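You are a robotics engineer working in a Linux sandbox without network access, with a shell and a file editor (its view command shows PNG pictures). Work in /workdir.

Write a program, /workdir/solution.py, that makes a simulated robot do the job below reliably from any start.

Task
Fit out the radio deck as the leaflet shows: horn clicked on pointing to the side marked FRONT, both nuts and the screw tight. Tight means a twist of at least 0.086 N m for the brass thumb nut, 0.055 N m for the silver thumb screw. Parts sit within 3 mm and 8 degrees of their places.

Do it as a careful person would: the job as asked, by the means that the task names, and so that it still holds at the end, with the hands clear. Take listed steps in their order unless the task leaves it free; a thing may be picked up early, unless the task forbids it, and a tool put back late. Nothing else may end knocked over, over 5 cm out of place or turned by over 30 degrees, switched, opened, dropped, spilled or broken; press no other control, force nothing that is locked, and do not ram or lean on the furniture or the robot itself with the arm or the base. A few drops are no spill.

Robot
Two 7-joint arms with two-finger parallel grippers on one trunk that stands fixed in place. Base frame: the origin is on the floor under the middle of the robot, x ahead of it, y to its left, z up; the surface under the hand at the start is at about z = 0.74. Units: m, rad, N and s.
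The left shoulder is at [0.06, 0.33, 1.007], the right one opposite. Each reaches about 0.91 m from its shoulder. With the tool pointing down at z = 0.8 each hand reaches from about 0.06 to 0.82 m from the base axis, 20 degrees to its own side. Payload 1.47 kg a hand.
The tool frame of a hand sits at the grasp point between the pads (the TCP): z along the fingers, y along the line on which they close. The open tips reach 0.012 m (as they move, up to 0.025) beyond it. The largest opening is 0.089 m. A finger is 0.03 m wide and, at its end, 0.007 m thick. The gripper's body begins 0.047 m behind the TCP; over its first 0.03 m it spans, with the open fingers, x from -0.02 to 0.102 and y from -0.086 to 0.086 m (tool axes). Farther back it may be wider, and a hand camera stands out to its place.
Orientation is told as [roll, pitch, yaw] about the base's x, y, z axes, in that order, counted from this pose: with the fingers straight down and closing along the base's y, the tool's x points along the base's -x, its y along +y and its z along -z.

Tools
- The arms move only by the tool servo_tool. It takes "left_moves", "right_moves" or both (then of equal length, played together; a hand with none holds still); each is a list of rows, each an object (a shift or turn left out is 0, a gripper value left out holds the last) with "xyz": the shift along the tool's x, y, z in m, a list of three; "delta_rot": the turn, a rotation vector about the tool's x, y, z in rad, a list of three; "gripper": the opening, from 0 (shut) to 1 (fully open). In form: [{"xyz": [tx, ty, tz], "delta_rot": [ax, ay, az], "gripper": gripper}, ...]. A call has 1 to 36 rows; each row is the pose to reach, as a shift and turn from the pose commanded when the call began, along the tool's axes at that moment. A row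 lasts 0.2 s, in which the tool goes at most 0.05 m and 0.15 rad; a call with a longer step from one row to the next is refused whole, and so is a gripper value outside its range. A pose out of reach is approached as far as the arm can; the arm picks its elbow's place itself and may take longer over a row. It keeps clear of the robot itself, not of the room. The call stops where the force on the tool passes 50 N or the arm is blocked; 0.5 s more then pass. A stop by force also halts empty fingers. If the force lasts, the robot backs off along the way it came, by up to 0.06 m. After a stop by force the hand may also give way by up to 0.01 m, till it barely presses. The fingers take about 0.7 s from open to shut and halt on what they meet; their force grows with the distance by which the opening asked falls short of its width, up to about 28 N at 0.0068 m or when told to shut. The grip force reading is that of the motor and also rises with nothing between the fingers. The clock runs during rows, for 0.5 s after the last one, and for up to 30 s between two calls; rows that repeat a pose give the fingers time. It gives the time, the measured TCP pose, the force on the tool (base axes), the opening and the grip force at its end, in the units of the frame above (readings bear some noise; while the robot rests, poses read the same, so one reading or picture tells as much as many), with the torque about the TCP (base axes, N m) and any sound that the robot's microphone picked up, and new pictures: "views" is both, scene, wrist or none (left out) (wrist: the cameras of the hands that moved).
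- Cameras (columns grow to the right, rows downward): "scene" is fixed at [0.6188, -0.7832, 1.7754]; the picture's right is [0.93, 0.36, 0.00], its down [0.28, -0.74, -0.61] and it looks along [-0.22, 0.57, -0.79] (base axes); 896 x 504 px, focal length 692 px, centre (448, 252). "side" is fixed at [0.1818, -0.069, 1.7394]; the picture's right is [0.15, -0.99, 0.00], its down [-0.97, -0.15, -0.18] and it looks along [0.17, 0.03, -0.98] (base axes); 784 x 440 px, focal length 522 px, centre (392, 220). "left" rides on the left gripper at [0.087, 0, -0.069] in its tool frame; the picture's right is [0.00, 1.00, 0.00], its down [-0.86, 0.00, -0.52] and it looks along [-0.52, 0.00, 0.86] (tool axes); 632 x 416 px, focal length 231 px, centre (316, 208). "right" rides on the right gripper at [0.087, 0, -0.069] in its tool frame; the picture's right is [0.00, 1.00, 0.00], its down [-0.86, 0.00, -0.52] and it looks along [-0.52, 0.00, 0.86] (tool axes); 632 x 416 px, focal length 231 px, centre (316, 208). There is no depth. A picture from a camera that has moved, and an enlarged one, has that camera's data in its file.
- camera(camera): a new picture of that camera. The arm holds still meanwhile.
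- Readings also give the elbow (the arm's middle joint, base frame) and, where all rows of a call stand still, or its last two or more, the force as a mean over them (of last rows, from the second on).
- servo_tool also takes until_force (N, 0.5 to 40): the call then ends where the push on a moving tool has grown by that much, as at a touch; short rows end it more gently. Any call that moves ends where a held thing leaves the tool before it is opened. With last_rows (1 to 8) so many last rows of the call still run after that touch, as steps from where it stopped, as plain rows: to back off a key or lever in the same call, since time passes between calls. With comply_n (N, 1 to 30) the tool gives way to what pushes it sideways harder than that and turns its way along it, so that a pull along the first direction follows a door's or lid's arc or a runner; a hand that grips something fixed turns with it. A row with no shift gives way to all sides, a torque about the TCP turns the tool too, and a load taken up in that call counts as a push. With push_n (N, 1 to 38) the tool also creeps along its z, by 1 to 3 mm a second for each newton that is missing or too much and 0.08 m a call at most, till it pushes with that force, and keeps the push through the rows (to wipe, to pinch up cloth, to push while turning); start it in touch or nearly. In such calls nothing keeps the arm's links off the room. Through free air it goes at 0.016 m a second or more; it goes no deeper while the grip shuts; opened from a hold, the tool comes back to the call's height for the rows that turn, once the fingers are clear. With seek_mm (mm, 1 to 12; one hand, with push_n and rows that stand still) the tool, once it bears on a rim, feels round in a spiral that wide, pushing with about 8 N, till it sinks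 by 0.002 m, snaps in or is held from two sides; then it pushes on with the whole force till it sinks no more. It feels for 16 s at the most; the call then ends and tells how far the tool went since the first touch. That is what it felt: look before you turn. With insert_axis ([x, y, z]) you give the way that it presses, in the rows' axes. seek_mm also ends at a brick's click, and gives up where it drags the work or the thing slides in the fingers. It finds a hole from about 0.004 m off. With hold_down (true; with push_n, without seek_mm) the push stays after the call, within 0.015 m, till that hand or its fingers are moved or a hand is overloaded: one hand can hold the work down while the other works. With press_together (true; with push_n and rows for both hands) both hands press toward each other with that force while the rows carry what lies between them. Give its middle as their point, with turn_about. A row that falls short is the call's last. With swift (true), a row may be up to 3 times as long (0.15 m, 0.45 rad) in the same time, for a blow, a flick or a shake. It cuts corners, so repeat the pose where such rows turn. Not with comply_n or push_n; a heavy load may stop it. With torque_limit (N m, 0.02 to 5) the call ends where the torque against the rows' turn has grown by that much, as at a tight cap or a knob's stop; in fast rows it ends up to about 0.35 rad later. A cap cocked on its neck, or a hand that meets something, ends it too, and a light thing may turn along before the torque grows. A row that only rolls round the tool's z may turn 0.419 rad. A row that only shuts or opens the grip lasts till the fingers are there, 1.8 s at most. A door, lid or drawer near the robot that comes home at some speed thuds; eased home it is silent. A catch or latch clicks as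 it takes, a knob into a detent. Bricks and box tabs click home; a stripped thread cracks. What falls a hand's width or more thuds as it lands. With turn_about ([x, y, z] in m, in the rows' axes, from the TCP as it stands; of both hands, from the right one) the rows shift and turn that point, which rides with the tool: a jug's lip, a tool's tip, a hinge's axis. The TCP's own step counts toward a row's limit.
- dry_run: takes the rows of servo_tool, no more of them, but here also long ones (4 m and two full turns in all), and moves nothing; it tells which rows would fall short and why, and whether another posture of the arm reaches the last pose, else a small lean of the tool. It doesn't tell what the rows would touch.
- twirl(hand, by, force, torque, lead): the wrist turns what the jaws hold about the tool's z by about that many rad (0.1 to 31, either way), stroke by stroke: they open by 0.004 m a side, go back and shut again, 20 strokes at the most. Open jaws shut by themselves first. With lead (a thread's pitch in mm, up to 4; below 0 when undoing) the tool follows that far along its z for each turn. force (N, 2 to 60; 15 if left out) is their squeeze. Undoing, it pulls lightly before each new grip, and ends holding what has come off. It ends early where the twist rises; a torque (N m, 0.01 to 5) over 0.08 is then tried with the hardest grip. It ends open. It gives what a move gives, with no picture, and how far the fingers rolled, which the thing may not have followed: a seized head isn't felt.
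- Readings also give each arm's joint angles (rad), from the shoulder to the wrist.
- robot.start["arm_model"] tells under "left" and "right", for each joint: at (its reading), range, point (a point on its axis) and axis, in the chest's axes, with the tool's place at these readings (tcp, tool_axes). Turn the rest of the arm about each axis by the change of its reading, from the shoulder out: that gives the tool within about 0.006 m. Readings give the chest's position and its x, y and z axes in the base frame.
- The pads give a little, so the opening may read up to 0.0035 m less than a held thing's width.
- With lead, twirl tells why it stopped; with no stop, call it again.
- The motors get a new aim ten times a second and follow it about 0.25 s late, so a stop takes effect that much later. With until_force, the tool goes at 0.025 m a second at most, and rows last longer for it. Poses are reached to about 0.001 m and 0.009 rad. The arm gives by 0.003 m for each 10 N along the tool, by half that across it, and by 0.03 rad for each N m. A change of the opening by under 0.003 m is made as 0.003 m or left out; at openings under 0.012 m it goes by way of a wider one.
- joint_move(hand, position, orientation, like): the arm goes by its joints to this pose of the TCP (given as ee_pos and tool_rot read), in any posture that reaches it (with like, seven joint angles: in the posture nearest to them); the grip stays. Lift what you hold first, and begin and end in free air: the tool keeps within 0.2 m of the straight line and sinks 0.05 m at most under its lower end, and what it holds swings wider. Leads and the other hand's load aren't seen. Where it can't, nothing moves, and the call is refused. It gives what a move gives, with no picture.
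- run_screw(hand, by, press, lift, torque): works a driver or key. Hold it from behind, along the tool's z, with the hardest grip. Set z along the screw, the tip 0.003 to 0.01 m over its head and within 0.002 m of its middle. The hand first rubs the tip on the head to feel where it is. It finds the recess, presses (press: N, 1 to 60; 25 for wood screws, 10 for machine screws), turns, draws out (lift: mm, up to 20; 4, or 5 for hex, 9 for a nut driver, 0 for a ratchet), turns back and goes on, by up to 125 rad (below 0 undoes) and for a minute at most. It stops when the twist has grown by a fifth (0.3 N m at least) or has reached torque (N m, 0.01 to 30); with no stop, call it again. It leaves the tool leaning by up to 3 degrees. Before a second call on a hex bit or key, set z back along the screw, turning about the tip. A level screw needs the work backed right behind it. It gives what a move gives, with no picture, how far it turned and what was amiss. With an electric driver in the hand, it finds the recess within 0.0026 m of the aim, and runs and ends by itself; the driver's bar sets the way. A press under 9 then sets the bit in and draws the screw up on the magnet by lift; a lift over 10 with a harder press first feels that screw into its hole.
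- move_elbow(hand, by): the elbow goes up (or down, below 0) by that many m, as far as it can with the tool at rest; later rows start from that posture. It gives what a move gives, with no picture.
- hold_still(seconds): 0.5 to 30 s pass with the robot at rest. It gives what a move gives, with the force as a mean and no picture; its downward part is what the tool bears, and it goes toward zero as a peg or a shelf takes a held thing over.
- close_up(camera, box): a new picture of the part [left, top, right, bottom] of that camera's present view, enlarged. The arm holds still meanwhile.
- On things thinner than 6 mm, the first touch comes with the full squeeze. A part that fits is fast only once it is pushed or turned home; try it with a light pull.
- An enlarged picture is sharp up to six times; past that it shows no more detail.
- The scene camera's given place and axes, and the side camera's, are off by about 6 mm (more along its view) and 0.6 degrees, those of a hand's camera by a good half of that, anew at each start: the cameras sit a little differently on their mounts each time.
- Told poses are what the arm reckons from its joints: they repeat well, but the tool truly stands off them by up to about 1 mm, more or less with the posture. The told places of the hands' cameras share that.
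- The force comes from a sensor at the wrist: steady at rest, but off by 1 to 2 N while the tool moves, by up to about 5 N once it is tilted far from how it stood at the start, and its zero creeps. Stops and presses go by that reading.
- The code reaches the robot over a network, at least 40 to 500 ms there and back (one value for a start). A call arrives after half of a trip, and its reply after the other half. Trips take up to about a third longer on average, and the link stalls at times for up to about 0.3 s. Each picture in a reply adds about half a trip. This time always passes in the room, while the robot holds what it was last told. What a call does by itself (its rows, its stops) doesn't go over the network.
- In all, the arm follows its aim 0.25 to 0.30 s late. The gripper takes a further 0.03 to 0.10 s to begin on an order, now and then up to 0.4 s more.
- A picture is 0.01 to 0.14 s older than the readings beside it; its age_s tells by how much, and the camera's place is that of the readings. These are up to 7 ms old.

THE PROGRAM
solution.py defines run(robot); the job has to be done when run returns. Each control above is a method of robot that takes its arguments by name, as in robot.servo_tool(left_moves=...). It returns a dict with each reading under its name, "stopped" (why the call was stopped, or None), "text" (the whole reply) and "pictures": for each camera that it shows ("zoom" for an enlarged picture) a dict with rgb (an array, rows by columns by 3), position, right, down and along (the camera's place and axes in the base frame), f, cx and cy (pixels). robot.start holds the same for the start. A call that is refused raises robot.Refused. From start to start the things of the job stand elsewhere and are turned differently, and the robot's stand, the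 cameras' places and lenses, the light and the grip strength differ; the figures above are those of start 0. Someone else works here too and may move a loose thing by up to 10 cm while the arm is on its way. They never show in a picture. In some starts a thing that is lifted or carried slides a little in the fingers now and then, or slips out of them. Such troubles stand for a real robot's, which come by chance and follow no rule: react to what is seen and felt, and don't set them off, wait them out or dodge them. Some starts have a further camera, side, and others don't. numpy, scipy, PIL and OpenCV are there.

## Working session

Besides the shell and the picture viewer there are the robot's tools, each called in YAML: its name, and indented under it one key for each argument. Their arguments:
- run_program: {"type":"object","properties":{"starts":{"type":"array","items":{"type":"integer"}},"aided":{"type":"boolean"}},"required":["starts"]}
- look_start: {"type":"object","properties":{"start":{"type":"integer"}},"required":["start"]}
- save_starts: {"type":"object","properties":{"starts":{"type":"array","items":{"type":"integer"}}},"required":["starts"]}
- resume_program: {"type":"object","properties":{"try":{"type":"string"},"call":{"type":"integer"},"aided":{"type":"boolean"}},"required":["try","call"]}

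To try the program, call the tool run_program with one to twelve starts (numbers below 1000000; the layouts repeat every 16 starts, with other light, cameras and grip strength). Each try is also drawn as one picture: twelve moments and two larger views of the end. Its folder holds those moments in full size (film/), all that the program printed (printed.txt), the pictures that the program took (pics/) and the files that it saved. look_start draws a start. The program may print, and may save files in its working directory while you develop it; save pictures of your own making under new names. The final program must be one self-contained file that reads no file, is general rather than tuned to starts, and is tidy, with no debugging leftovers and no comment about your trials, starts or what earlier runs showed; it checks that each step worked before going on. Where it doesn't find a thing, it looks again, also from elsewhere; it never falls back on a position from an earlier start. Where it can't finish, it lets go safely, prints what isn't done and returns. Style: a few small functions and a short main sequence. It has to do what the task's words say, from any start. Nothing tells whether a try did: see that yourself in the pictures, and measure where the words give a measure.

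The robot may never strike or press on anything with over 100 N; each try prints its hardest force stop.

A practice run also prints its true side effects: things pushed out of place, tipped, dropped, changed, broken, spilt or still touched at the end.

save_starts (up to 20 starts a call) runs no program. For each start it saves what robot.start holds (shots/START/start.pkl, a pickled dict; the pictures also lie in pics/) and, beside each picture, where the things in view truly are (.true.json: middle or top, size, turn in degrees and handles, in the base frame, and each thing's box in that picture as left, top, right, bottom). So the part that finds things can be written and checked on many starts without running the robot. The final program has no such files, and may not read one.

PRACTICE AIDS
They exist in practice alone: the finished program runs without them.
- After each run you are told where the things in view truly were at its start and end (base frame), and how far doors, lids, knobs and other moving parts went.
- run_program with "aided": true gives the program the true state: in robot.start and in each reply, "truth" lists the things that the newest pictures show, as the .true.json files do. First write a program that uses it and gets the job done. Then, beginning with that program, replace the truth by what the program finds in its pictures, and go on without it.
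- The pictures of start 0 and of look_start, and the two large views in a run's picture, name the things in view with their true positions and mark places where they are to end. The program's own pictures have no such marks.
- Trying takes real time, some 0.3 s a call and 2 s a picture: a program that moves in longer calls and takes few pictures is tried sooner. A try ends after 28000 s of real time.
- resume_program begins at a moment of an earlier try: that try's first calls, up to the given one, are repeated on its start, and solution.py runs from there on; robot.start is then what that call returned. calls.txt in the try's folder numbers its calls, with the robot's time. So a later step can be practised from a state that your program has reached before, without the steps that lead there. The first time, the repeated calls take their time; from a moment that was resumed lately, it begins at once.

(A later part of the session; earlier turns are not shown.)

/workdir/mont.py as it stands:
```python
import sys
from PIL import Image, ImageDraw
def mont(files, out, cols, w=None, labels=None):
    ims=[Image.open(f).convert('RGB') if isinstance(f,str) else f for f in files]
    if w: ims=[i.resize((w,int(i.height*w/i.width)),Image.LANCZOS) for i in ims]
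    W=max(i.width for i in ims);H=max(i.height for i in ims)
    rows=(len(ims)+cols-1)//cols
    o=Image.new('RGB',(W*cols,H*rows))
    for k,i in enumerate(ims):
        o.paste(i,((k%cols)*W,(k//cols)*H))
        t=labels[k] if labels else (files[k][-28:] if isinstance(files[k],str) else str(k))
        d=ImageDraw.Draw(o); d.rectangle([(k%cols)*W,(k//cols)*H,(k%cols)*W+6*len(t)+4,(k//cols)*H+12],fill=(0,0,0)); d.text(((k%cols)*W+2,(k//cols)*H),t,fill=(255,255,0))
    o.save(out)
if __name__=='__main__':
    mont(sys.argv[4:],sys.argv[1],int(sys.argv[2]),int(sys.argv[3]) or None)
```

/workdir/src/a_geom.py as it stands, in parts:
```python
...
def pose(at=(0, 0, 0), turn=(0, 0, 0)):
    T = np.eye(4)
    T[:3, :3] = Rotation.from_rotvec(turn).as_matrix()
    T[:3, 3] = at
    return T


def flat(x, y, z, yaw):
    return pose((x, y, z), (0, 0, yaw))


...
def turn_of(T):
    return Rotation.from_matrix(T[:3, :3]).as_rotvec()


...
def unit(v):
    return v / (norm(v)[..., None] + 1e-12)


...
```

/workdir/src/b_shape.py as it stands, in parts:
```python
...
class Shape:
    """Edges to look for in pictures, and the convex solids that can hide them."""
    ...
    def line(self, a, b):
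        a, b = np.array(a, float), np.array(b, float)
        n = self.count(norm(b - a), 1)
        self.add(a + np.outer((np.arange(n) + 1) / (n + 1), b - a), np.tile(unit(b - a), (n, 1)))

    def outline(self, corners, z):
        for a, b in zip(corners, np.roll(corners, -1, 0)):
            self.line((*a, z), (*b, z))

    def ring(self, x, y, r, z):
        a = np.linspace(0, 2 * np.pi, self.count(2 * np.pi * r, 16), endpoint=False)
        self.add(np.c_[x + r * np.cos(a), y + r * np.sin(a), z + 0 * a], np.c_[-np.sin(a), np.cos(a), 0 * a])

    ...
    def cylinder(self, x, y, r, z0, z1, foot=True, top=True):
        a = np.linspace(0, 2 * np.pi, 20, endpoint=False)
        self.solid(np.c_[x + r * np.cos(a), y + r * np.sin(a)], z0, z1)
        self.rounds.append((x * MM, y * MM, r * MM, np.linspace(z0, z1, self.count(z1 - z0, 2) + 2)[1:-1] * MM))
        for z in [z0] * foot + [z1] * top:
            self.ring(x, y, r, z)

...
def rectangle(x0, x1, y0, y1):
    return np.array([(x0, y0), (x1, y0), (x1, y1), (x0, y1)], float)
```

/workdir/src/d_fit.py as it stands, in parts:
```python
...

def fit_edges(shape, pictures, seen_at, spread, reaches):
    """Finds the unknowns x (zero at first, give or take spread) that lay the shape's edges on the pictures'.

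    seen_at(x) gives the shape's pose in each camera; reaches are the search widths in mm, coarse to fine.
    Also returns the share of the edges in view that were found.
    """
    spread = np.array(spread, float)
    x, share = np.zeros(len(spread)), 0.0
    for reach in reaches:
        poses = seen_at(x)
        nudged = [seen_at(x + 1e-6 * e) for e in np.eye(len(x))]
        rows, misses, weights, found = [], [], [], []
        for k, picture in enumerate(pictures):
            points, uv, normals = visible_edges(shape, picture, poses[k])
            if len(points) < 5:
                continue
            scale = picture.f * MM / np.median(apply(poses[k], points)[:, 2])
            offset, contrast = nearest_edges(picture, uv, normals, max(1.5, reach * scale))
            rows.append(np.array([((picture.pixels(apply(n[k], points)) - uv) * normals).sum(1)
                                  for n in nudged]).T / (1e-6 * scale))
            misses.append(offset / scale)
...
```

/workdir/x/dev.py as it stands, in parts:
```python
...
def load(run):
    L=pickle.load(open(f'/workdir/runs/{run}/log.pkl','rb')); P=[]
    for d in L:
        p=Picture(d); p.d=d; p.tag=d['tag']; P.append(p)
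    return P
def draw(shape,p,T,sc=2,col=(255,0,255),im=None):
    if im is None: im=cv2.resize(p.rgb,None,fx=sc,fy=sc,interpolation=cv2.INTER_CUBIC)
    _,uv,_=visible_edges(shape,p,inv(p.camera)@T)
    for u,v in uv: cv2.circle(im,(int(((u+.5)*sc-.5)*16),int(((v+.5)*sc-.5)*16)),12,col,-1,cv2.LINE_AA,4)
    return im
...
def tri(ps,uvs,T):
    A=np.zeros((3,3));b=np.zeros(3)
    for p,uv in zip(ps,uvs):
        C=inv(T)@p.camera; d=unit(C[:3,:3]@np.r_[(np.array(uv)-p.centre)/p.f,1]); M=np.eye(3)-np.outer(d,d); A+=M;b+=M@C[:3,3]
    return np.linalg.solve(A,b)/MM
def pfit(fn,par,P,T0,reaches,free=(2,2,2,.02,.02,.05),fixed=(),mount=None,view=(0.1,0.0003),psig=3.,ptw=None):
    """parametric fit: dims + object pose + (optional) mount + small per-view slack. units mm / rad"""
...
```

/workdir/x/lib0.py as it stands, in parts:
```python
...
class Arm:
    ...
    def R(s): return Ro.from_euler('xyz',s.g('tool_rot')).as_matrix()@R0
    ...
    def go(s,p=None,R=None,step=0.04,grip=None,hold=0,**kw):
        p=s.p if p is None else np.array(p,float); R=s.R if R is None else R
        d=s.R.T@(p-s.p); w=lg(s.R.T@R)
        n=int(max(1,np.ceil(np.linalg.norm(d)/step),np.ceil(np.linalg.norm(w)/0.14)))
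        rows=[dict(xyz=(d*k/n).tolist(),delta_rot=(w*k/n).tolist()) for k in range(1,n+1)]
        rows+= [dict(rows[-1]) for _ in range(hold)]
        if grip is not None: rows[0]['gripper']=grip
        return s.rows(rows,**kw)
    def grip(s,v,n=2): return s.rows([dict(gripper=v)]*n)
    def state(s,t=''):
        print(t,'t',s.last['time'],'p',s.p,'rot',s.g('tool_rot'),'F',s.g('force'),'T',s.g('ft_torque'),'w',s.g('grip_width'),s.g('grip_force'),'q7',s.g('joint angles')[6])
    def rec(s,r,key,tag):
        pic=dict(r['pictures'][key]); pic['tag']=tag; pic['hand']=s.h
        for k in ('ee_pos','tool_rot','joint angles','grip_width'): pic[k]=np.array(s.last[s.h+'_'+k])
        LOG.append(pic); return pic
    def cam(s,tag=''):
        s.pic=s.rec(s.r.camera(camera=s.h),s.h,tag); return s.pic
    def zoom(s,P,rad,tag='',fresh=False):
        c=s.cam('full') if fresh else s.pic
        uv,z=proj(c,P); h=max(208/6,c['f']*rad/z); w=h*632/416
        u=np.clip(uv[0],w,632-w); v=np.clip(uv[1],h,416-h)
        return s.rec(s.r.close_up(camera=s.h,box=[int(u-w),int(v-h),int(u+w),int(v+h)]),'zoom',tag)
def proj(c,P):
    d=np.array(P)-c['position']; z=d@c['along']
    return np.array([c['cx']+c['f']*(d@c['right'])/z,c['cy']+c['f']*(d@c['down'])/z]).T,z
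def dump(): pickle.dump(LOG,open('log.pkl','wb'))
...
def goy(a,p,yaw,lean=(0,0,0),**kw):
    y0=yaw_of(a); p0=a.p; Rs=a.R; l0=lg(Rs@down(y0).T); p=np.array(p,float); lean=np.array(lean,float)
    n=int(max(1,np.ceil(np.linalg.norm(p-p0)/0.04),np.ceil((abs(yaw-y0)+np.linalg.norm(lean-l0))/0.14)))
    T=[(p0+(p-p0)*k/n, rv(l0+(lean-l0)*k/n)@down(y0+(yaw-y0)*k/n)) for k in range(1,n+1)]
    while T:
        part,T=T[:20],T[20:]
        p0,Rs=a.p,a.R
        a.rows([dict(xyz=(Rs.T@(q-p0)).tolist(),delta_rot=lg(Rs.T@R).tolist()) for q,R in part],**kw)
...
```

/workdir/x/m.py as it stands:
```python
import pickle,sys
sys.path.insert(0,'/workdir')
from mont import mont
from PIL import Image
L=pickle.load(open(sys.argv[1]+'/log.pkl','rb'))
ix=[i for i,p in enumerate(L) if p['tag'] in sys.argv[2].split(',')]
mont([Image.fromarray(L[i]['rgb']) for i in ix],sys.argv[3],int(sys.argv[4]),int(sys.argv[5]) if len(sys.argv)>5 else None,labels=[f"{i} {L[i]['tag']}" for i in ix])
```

View /workdir/v/a.png

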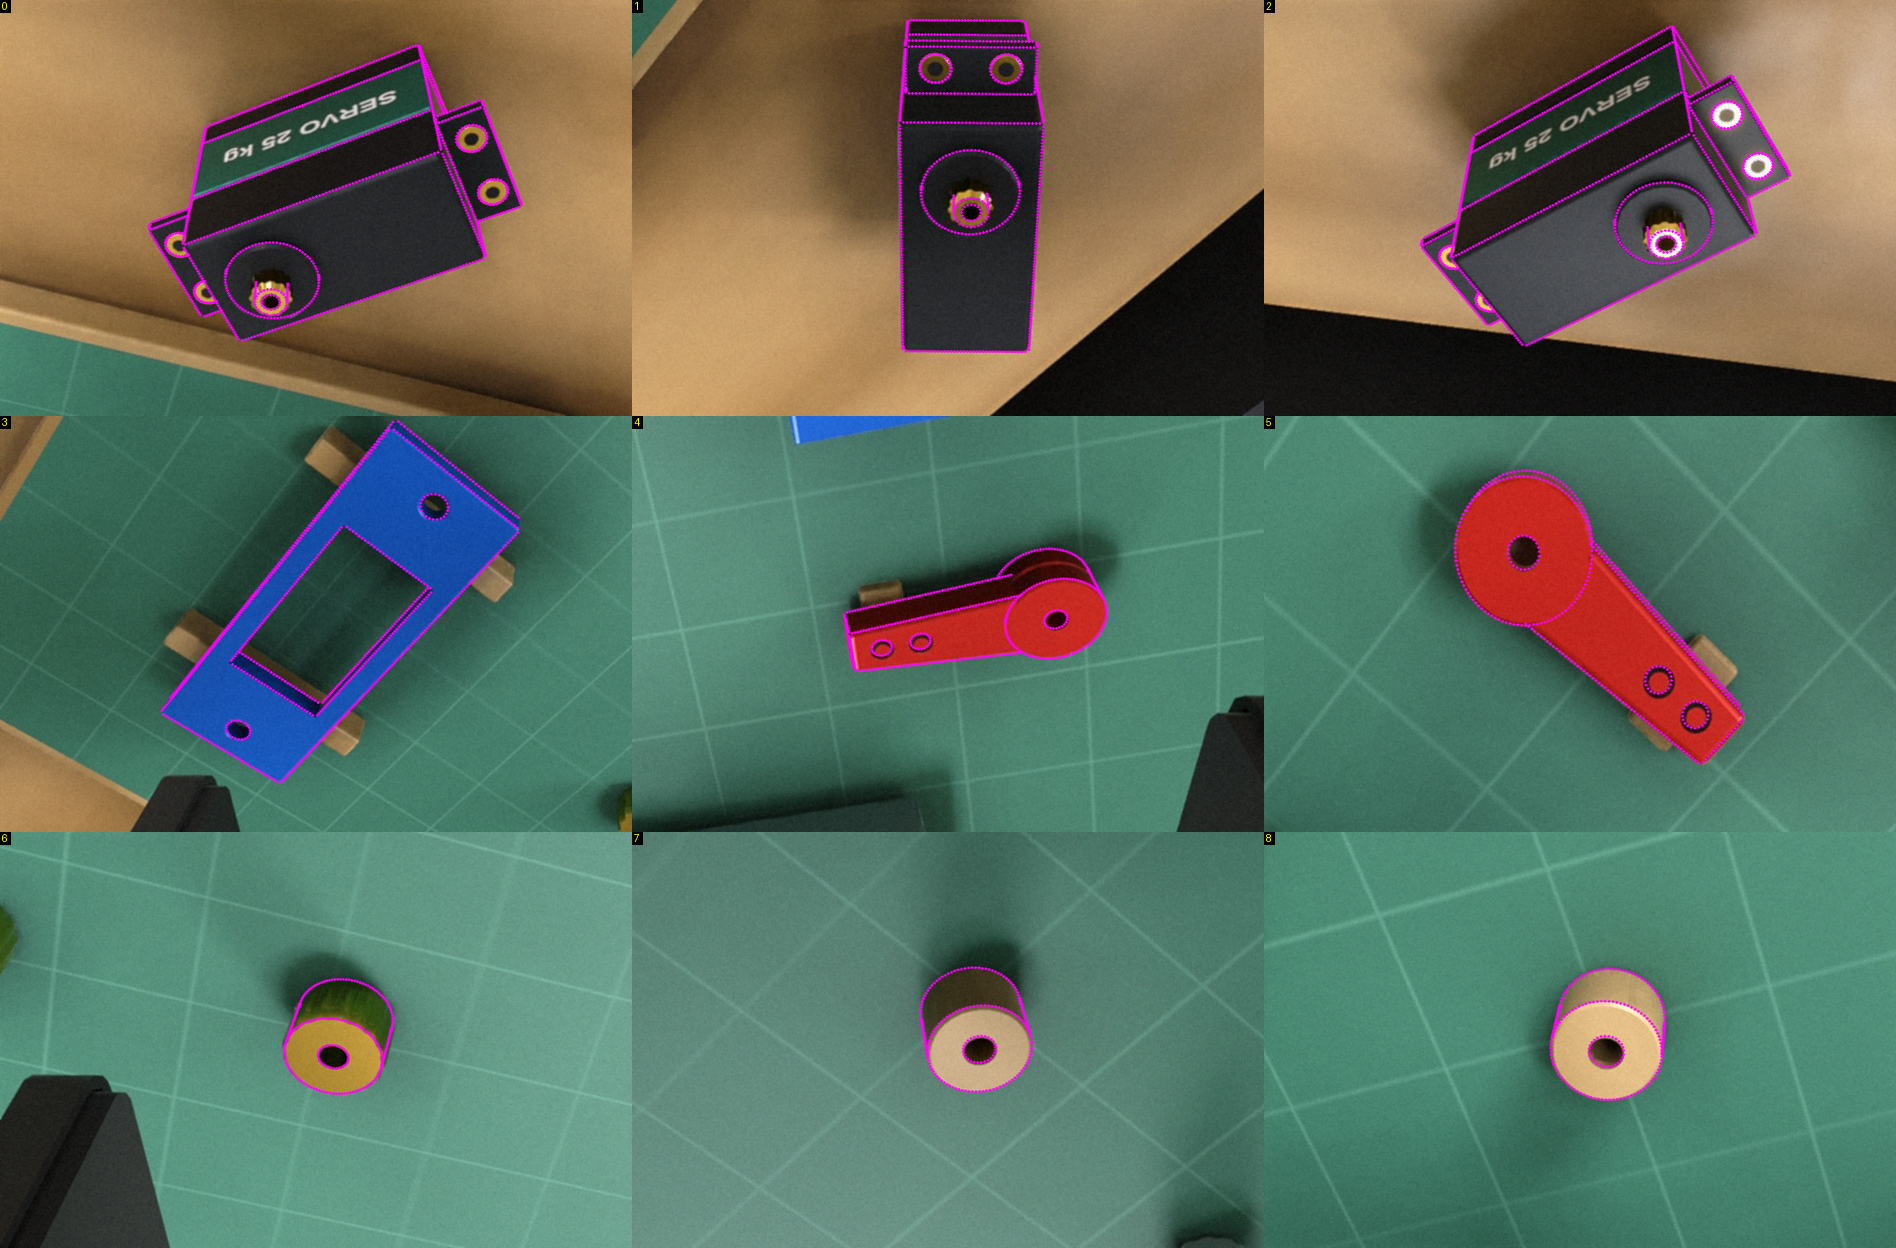

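```bash
cd /workdir; cat > x/e1.py <<'E'
def run(robot):
    L=Arm(robot,'left');R=Arm(robot,'right')
    goy(L,[0.30,0.55,1.0],1.0)
    goy(R,[0.51,-0.09,0.92],-0.3)
    for yaw in [-0.3,-1.57,-3.14,-4.7]:
        goy(R,[0.51,-0.03,0.86],yaw); R.state()
        c=R.cam('full')
        R.zoom([0.51,0.005,0.785],0.04,'well')
        R.zoom([0.51,-0.095,0.77],0.05,'tray')
    for yaw in [-4.7,-3.4,-2.0,-0.6]:
        goy(R,[0.52,-0.22,0.85],yaw)
        c=R.cam('full')
        R.zoom([0.563,-0.276,0.765],0.055,'pack')
    for yaw in [-0.6,-1.75,-3.3,-4.9]:
        goy(R,[0.44,-0.14,0.83],yaw)
        c=R.cam('full')
        R.zoom([0.447,-0.13,0.756],0.01,'screw')
    goy(R,[0.44,-0.25,0.86],-1.57)
    goy(R,[0.42,-0.2,0.80],-1.57)
    for g in (1,0.7,0.53,0.34,0.17,0):
        R.grip(g,4); R.state()
        R.cam('fing%.2f'%g)
        R.rec(robot.close_up(camera='right',box=[180,230,452,410]),'zoom','fz%.2f'%g)
    R.go([0.42,-0.2,0.78])
    R.go([0.42,-0.2,0.765],step=0.001,until_force=2); R.state('touch'); print(R.last['text'][-400:])
    R.cam('touch')
    R.go([0.42,-0.2,0.9])
    sc=robot.start['pictures']['scene']
    d=np.array([0.42,-0.2,0.9])-sc['position']; a=np.arctan2(d[1],d[0])
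    for k,g in ((0,1),(0,0.5),(0,0.17),(1,0.17)):
        yaw=(a+k*np.pi/2)%np.pi-np.pi-0.0
        goy(R,[0.42,-0.2,0.9],yaw); R.grip(g,4)
        uv,z=proj(sc,R.p+[0,0,0.06]); h=sc['f']*0.1/z
        R.rec(robot.close_up(camera='scene',box=[int(max(0,uv[0]-h)),int(max(0,uv[1]-h)),int(uv[0]+h),int(uv[1]+h)]),'zoom','ext')
    dump()
E
cat x/lib0.py x/e1.py > solution.py; python3 - <<'E'
import pickle
for s in range(16):
    d=pickle.load(open(f'/workdir/shots/{s}/start.pkl','rb')); print(s,d['pictures']['scene']['position'],d['pictures']['side']['position'])
E
```

```text
0 [ 0.6188 -0.7832  1.7754] [ 0.1818 -0.069   1.7394]
1 [ 0.0368 -0.1265  1.7264] [0.7016 0.8777 1.58  ]
2 [0.298  0.5897 1.4236] [ 0.4366 -0.6303  1.4235]
3 [0.1021 0.6822 1.2499] [-0.0801 -0.4518  1.4903]
4 [0.2941 0.6268 1.7005] [ 0.3849 -0.2633  1.6997]
5 [0.0933 0.0538 1.6714] [0.6096 0.3544 1.5753]
6 [0.3143 0.6305 1.4216] [-5.0000e-04 -6.4020e-01  1.4218e+00]
7 [0.5057 0.5132 1.3873] [ 0.0372 -0.7877  1.3878]
8 [0.0922 0.6671 1.3388] [ 0.2083 -0.6898  1.3388]
9 [ 0.4203 -0.509   1.5698] [0.2891 0.6996 1.6705]
10 [0.4824 0.6083 1.464 ] [0.0109 0.7056 1.0649]
11 [ 0.0872 -0.6251  1.5218] [ 0.129  -0.0418  1.711 ]
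12 [0.3831 0.6468 1.3453] [0.1553 0.0988 1.7044]
13 [-0.0993  0.2784  1.4981] [ 0.5903 -0.6932  1.4137]
14 [-0.0309  0.4228  1.5894] [-0.0051 -0.4489  1.5894]
15 [0.1953 0.5956 1.4324] [ 0.0998 -0.5186  1.5769]
```

run_program:
  starts: [15]
  aided: true

```text
start 15: the program ran to its end; ended at 72 s after 79 calls; force stops 0; side effects: none; picture: runs/005_start15/film.png
truly, at the start (base frame, m): new steering servo middle [0.349, -0.184, 0.762], turned -126.0 degrees; blue servo clamp middle [0.555, 0.166, 0.76], turned -90.0 degrees; yellow hard pack middle [0.563, -0.276, 0.762], turned -69.0 degrees; brass thumb nut middle [0.459, 0.235, 0.754], turned -100.0 degrees; brass thumb nut middle [0.465, 0.165, 0.754], turned -90.0 degrees; red servo horn middle [0.53, 0.088, 0.754], turned -124.0 degrees; silver thumb screw middle [0.447, -0.13, 0.756], turned -10.0 degrees; radio deck middle [0.51, -0.05, 0.778], turned -90.0 degrees; green parts board middle [0.51, -0.05, 0.749], turned -90.0 degrees; radio deck leaflet middle [0.737, -0.064, 0.873], turned -90.0 degrees
truly, at the end (base frame, m): new steering servo middle [0.349, -0.184, 0.762], turned -126.0 degrees; blue servo clamp middle [0.555, 0.166, 0.76], turned -90.0 degrees; yellow hard pack middle [0.563, -0.276, 0.762], turned -69.0 degrees; brass thumb nut middle [0.459, 0.235, 0.754], turned -100.0 degrees; brass thumb nut middle [0.465, 0.165, 0.754], turned -90.0 degrees; red servo horn middle [0.53, 0.088, 0.754], turned -124.0 degrees; silver thumb screw middle [0.446, -0.131, 0.756], turned -99.0 degrees; radio deck middle [0.51, -0.05, 0.778], turned -90.0 degrees; green parts board middle [0.51, -0.05, 0.749], turned -90.0 degrees; red jerry can middle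 [0.425, 0.5, 0.774], turned -90.0 degrees; green jerry can middle [0.425, 0.448, 0.774], turned -90.0 degrees; white gas bottle middle [0.51, 0.498, 0.772], turned -90.0 degrees; beige tent roll middle [0.412, 0.37, 0.761], turned -90.0 degrees; roof rack middle [0.5, 0.671, 0.785], turned -90.0 degrees; red fire extinguisher middle [0.51, 0.435, 0.774], turned -90.0 degrees; radio deck leaflet middle [0.737, -0.064, 0.873], turned -90.0 degrees
 t 6.9 p [ 0.5104 -0.0299  0.8605] rot [ 0.004  0.    -0.306] F [0.1 0.1 0. ] T [0.   0.01 0.  ] w 0.0887 0.0 q7 -1.777
 t 9.7 p [ 0.5097 -0.0304  0.8602] rot [ 0.002  0.002 -1.566] F [ 0.2 -0.1  0.2] T [0.02 0.03 0.  ] w 0.0887 0.2 q7 -0.586
 t 12.9 p [ 0.5097 -0.0298  0.8597] rot [0.002 0.002 3.142] F [ 0.  -0.1  0. ] T [ 0.01 -0.01  0.  ] w 0.0887 0.1 q7 0.993
 t 16.2 p [ 0.5105 -0.0296  0.8594] rot [ 0.002 -0.002  1.581] F [-0.2  0.1 -0.4] T [-0.01 -0.03  0.  ] w 0.0887 0.0 q7 2.522
 t 45.7 p [ 0.4198 -0.2004  0.7999] rot [ 0.004 -0.006 -1.572] F [ 0.  -0.1  0. ] T [ 0.01  0.   -0.01] w 0.0887 0.2 q7 -0.428
 t 47.5 p [ 0.4198 -0.2004  0.7999] rot [ 0.004 -0.006 -1.572] F [0. 0. 0.] T [0. 0. 0.] w 0.0621 0.1 q7 -0.428
 t 49.2 p [ 0.4198 -0.2004  0.7999] rot [ 0.004 -0.006 -1.572] F [ 0.   0.  -0.1] T [ 0.01  0.   -0.01] w 0.0467 0.1 q7 -0.428
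 t 51.0 p [ 0.4198 -0.2004  0.7999] rot [ 0.004 -0.006 -1.572] F [-0.1  0.   0. ] T [ 0.01 -0.01  0.  ] w 0.0299 0.0 q7 -0.428
 t 52.7 p [ 0.4198 -0.2004  0.7999] rot [ 0.004 -0.006 -1.572] F [-0.1 -0.1 -0.1] T [ 0.01 -0.01  0.  ] w 0.0148 0.1 q7 -0.428
 t 54.5 p [ 0.4198 -0.2004  0.7999] rot [ 0.004 -0.006 -1.572] F [ 0.  -0.1  0. ] T [0.02 0.01 0.  ] w 0.0 22.9 q7 -0.428
STOP stopped in row 9 (right hand): the force on the tool changed by as much as was asked; the commanded pose now lies on the row's line, as far along as the tool got
touch t 57.7 p [ 0.4208 -0.1997  0.7741] rot [ 0.002 -0.006 -1.572] F [-0.1 -0.3  0.2] T [0.01 0.   0.  ] w 0.0 22.8 q7 -0.396
2.461, -1.192, 0.995, -0.396]
right_elbow: [0.2069, -0.5192, 1.1839]
right joints allow a turn about the tool's z of: [4.014, -2.618]
chest position: [0.0001, -0.0001, 1.007]
chest axes: [[1.0, 0.0, 0.0], [0.0, 1.0, 0.0], [0.0, 0.0, 1.0]]
stopped in row 9 (right hand): the force on the tool changed by as much as was asked; the commanded pose now lies on the row's line, as far along as the tool got
```

```bash
cd /workdir; python3 x/m.py runs/005_start15 pack,screw v/a.png 4 474;  python3 x/m.py runs/005_start15 fz1.00,fz0.70,fz0.53,fz0.34,fz0.17,fz0.00 v/b.png 3 500; python3 x/m.py runs/005_start15 ext v/c.png 2
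```

```text
(no output)
```

View /workdir/v/a.png

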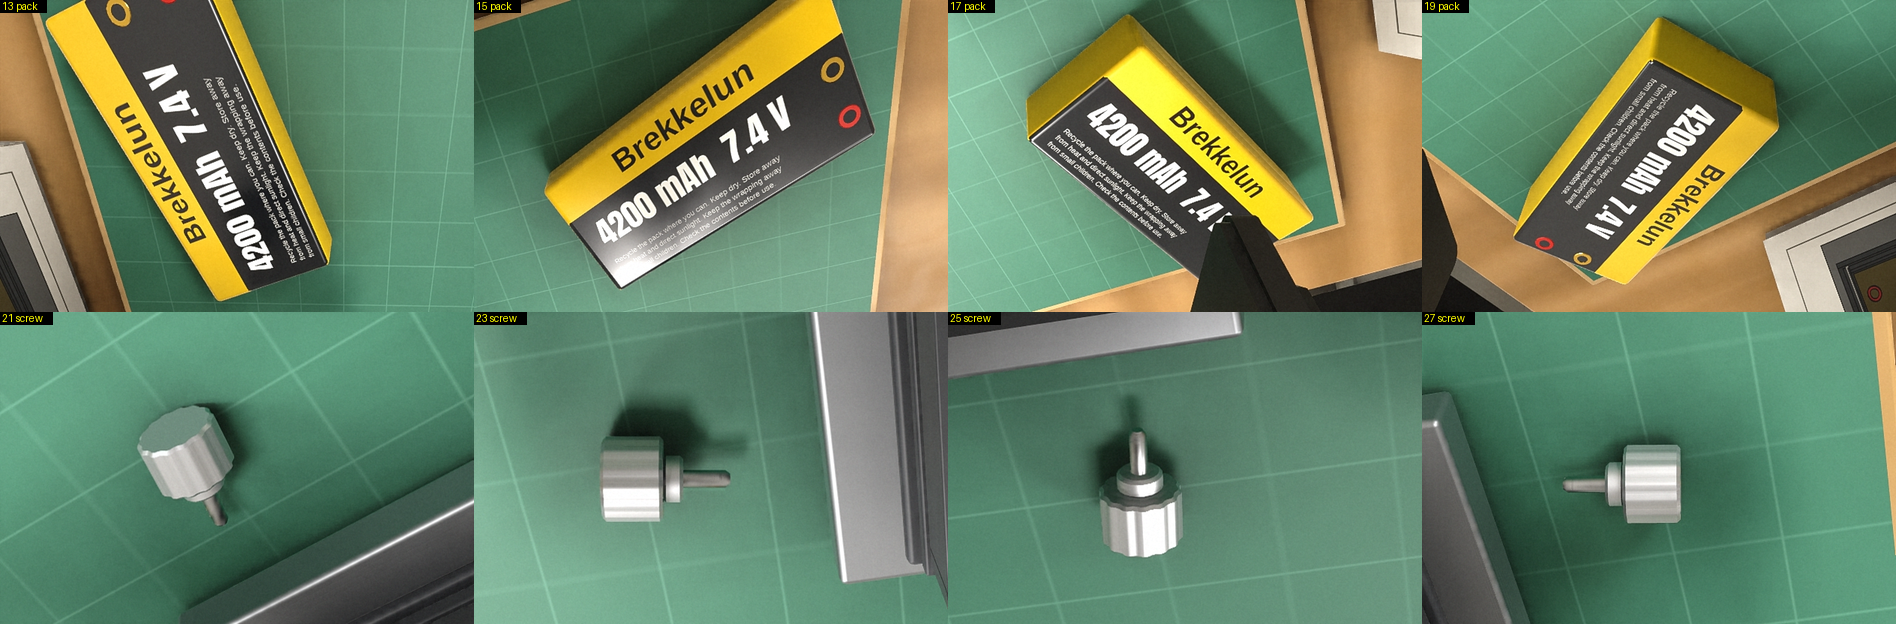

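View /workdir/v/b.png

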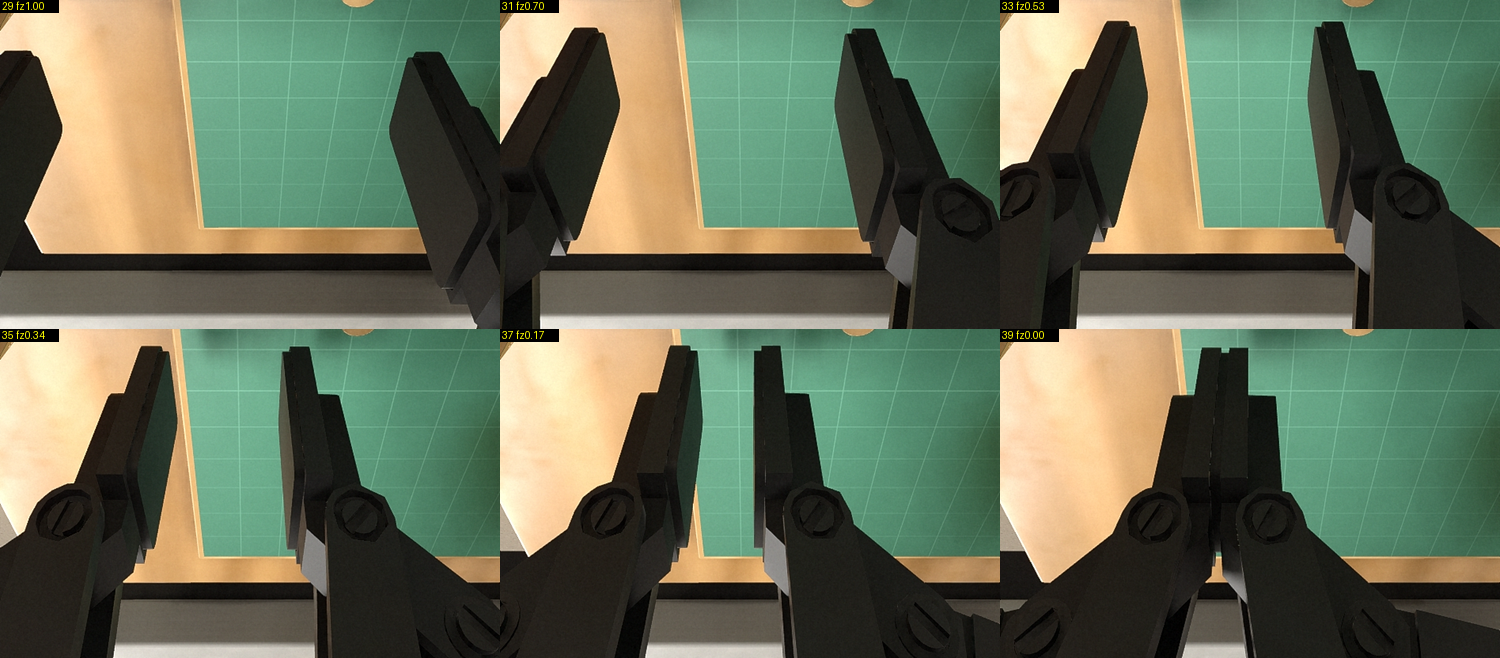

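View /workdir/v/c.png

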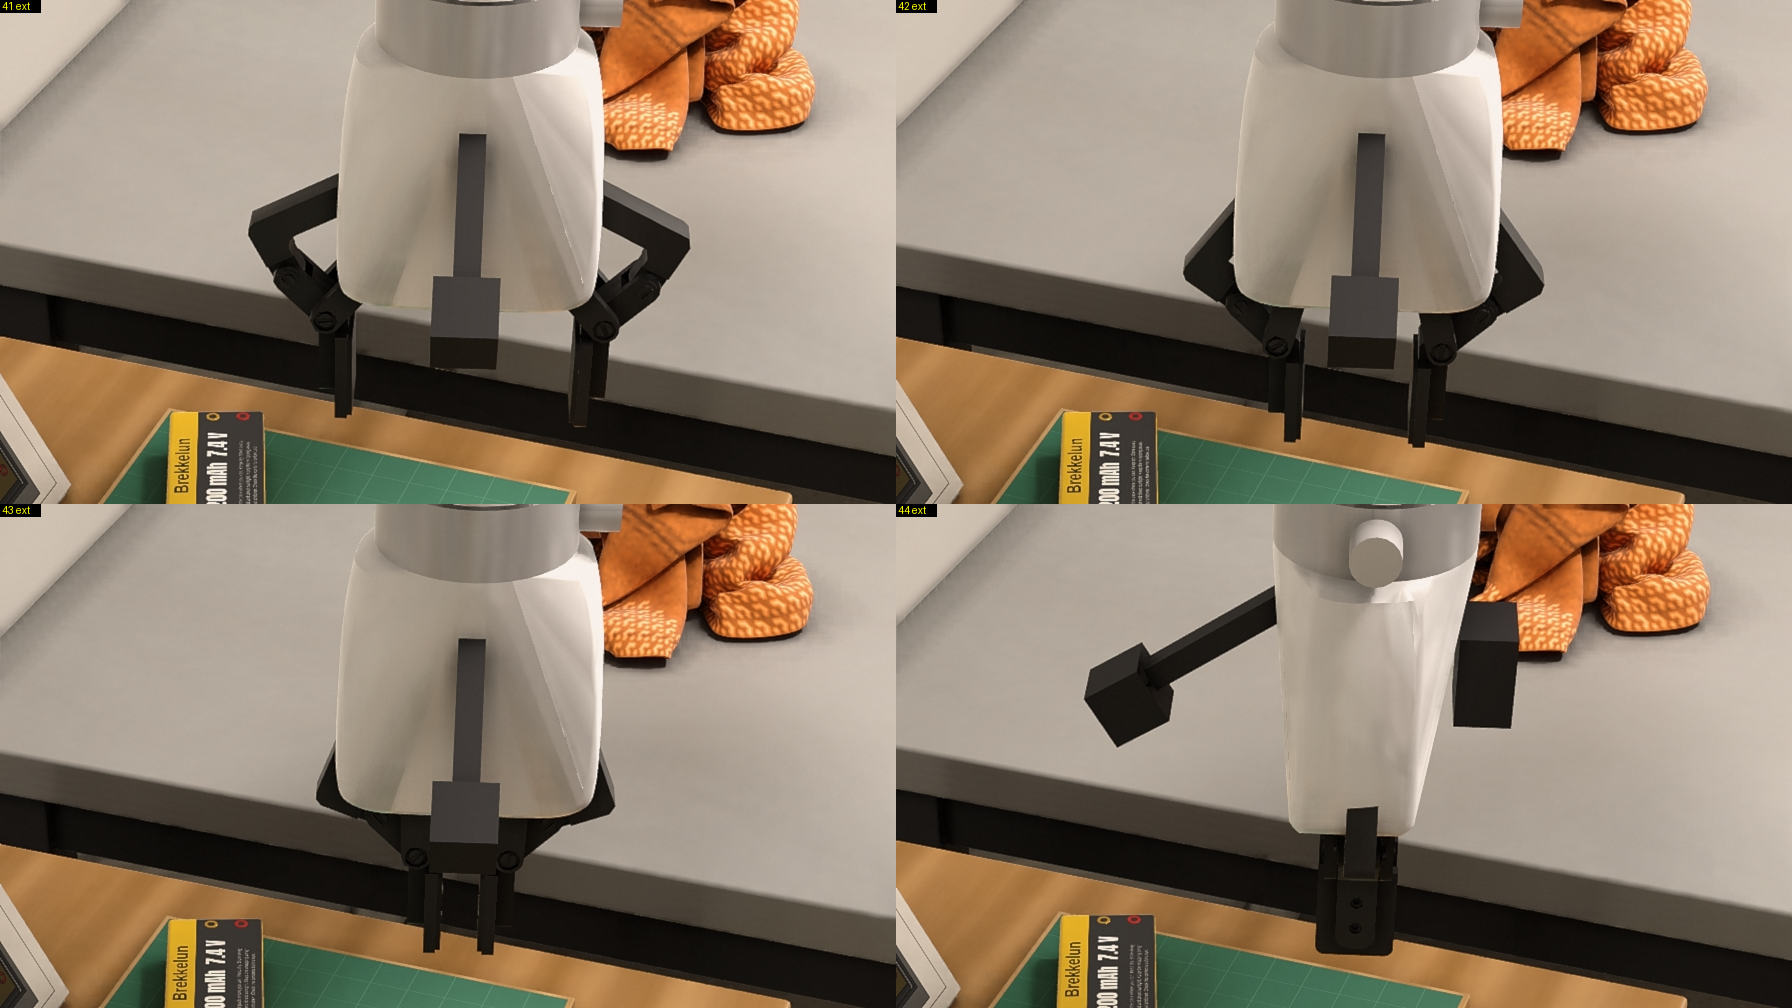

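```bash
cd /workdir; python3 - <<'E'
import re
s=open('src/d_fit.py').read()
s=s.replace('def fit_edges(shape, pictures, seen_at, spread, reaches):','def fit_edges(views, seen_at, spread, reaches):')
s=s.replace("lay the shape's edges on the pictures'.","lay shapes' edges on pictures.")
s=s.replace("seen_at(x) gives the shape's pose in each camera; reaches are the search widths in mm, coarse to fine.\n    Also returns the share of the edges in view that were found.","views are pairs of shape and picture, and seen_at(x) gives each shape's pose in its camera. reaches are\n    the search widths in mm, coarse to fine. Also returns the share of the edges in view that were found.")
s=s.replace("for k, picture in enumerate(pictures):","for k, (shape, picture) in enumerate(views):")
open('src/d_fit.py','w').write(s)
E
cat > src/c_models.py <<'E'


def deck_shape():
    """x runs from the servo's well to the tray; FRONT is on the side of -y."""
    s = Shape(1.3)
    s.box(-100, 100, -40, 40, 2, 11.1, foot=False)
    s.box(-96.1, 93.5, -29.9, 29.9, 11.1, 14.3, foot=False)
    s.outline(rectangle(-70.7, -25.7, -39.7, -30.7), 11.2)
    s.box(-9.05, -6.65, -26.7, 26.7, 14.3, 28.5, foot=False)
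    s.box(94.1, 95.9, -26.7, 26.7, 14.3, 28.5, foot=False)
    for d in (-1, 1):
        s.box(*sorted((-48 + d * 21.1, -48 + d * 28.4)), -13.55, 13.55, 14.3, 42, foot=False)
        s.box(*sorted((-48 + d * 28.4, -48 + d * 41.15)), -13.55, 13.55, 14.3, 44.2, foot=False)
        s.box(-69.1, -26.9, *sorted((d * 11.85, d * 13.55)), 14.3, 30, foot=False)
        s.box(-9.05, 95.9, *sorted((d * 24.3, d * 26.7)), 14.3, 28.5, foot=False)
        s.cylinder(-48 + d * 35, 0, 2.08, 44.2, 55, foot=False, top=False)
        s.ring(-91.3, d * 26.1, 0.95, 16.5)
        s.ring(-17.9, d * 26.1, 0.95, 16.5)
    return s
E
cat > x/c4.py <<'E'
exec(open('/workdir/x/dev.py').read()); exec(open('/workdir/src/c_models.py').read())
P=load('005_start15'); DK=deck_shape()
D0=flat(.51,-.05,.75,-np.pi/2)
V=[p for p in P if p.tag in('well','tray')]
def seen(x): return [inv(p.told@pose(x[:3],x[3:6]))@D0@flat(x[6],x[7],0,x[8]) for p in V]
import time;t=time.time()
x,sh=fit_edges([(DK,p) for p in V],seen,[.003]*3+[.006]*3+[.003,.003,.02],[5,4,3,2,1.5,1,.7,.5,.4]); print(x,sh,time.time()-t)
M=pose(x[:3],x[3:6]); np.save('x/M15.npy',M)
for p in P:
    if p.tag!='ext': p.camera=p.told@M
R0=pose((0,0,0),(0,np.pi,0))
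def reading(d):
    T=pose(d['ee_pos']); T[:3,:3]=Rotation.from_euler('xyz',d['tool_rot']).as_matrix()@R0[:3,:3]; return T
ms=[inv(reading(p.d))@p.told for p in P if p.tag=='full']
mt=np.array([np.r_[m[:3,3],turn_of(m)] for m in ms]); print(mt.mean(0),mt.std(0)); mount=pose(mt.mean(0)[:3],mt.mean(0)[3:]); np.save('x/mount15.npy',mount)
for p in P:
    if p.tag=='touch': print('touch',(p.told@inv(mount))[:3,3])
def pack(L,W,H,b,tx,t1,t2,tr,z0,LL,WW):
    s=Shape(1.0137); s.box(-L,L,-W,W,z0,H); s.line((-L,b,H),(L,b,H)); s.ring(tx,t1,tr,H); s.ring(tx,t2,tr,H); return s
V=[p for p in P if p.tag=='pack']
T=flat(.563,-.276,.75,np.radians(-69))
k=632/474
print(tri([V[1],V[3]],[((833-474)*k,70*k),((1582-1422)*k,258*k)],T),tri([V[1],V[3]],[((849-474)*k,116*k),((1544-1422)*k,243*k)],T))
pp,T,_=pfit(pack,dict(L=47.7,W=23.3,H=24.7,b=7.5,tx=42,t1=0,t2=-14,tr=2.9,z0=1,LL=0,WW=0),V,T,[2,2,1.5,1,1,.7,.5,.4,.3,.3],free=(2,2,0,.002,.002,.03),fixed=('LL','WW'))
ims=[Image.fromarray(draw(pack(**pp),V[i],T,1)) for i in (1,3)]
def screw(R,h0,H,cr,c0,sr,z0):
    s=Shape(.3137); s.cylinder(0,0,R,h0,H); s.cylinder(0,0,cr,c0,h0,top=False); s.cylinder(0,0,sr,z0,c0,top=False); return s
V=[p for p in P if p.tag=='screw']
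I=np.eye(4)
tip=tri(V,[(221*k,(521-312)*k),((729-474)*k,(479-312)*k),((1138-948)*k,(433-312)*k),((1565-1422)*k,(485-312)*k)],I)*MM
top=tri([V[0],V[1],V[3]],[(173*k,(430-312)*k),((606-474)*k,(479-312)*k),((1677-1422)*k,(484-312)*k)],I)*MM
print(tip,top); a=unit(top-tip); ax=np.cross(UP,a); T=pose(tip,unit(ax)*np.arccos(a[2]))
pp,T,_=pfit(screw,dict(R=5.9,h0=10,H=19,cr=3.2,c0=7,sr=1.3,z0=0),V,T,[1.5,1,1,.7,.5,.4,.3,.3],free=(2,2,2,.1,.1,0),fixed=('H',)); print(T)
ims+=[Image.fromarray(draw(screw(**pp),V[i],T,1)) for i in (0,1,2,3)]
mont(ims,'v/a.png',3)
E
time python3 x/c4.py
```

```text
[-0.001   0.      0.0026  0.0056  0.0036  0.001   0.0001 -0.0009 -0.0118] 0.44190093708165995 0.4603452682495117
[ 0.0868 -0.0001 -0.0699 -0.4251 -0.4264  1.5297] [0.0004 0.0003 0.0003 0.0014 0.001  0.0011]
touch [ 0.4206 -0.1988  0.7741]
[43.3033 -0.3535 23.3535] [ 42.8981 -15.7405  23.6856]
med 0.19 {'L': (46.31, 0.12), 'W': (21.72, 0.04), 'H': (25.8, 0.17), 'b': (7.78, 0.09), 'tx': (39.64, 0.23), 't1': (1.1, 0.32), 't2': (-15.03, 0.45), 'tr': (2.78, 0.16), 'z0': (-0.87, 0.35)}
pose [ 0.9357  0.128  -0.      0.0001 -0.0001 -0.0016] mount [ 0.  0. -0. -0.  0. -0.]
views [0.0315 0.0223 0.0048 0.     0.     0.    ]
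[ 0.4548 -0.1311  0.7587] [ 0.436  -0.1303  0.7582]
med 0.102 {'R': (5.34, 0.08), 'h0': (10.9, 0.15), 'cr': (3.24, 0.11), 'c0': (6.74, 0.17), 'sr': (1.41, 0.11), 'z0': (0.64, 0.19)}
pose [-0.0503 -0.4565 -0.309  -0.0208  0.002  -0.    ] mount [-0. -0. -0.  0. -0.  0.]
views [0.0035 0.0052 0.0004 0.     0.     0.    ]
[[-0.0217  0.0644 -0.9977  0.4551]
 [ 0.0436  0.997   0.0634 -0.1316]
 [ 0.9988 -0.0421 -0.0245  0.7587]
 [ 0.      0.      0.      1.    ]]
real	0m2.567s
user	0m2.849s
sys	0m0.267s
```

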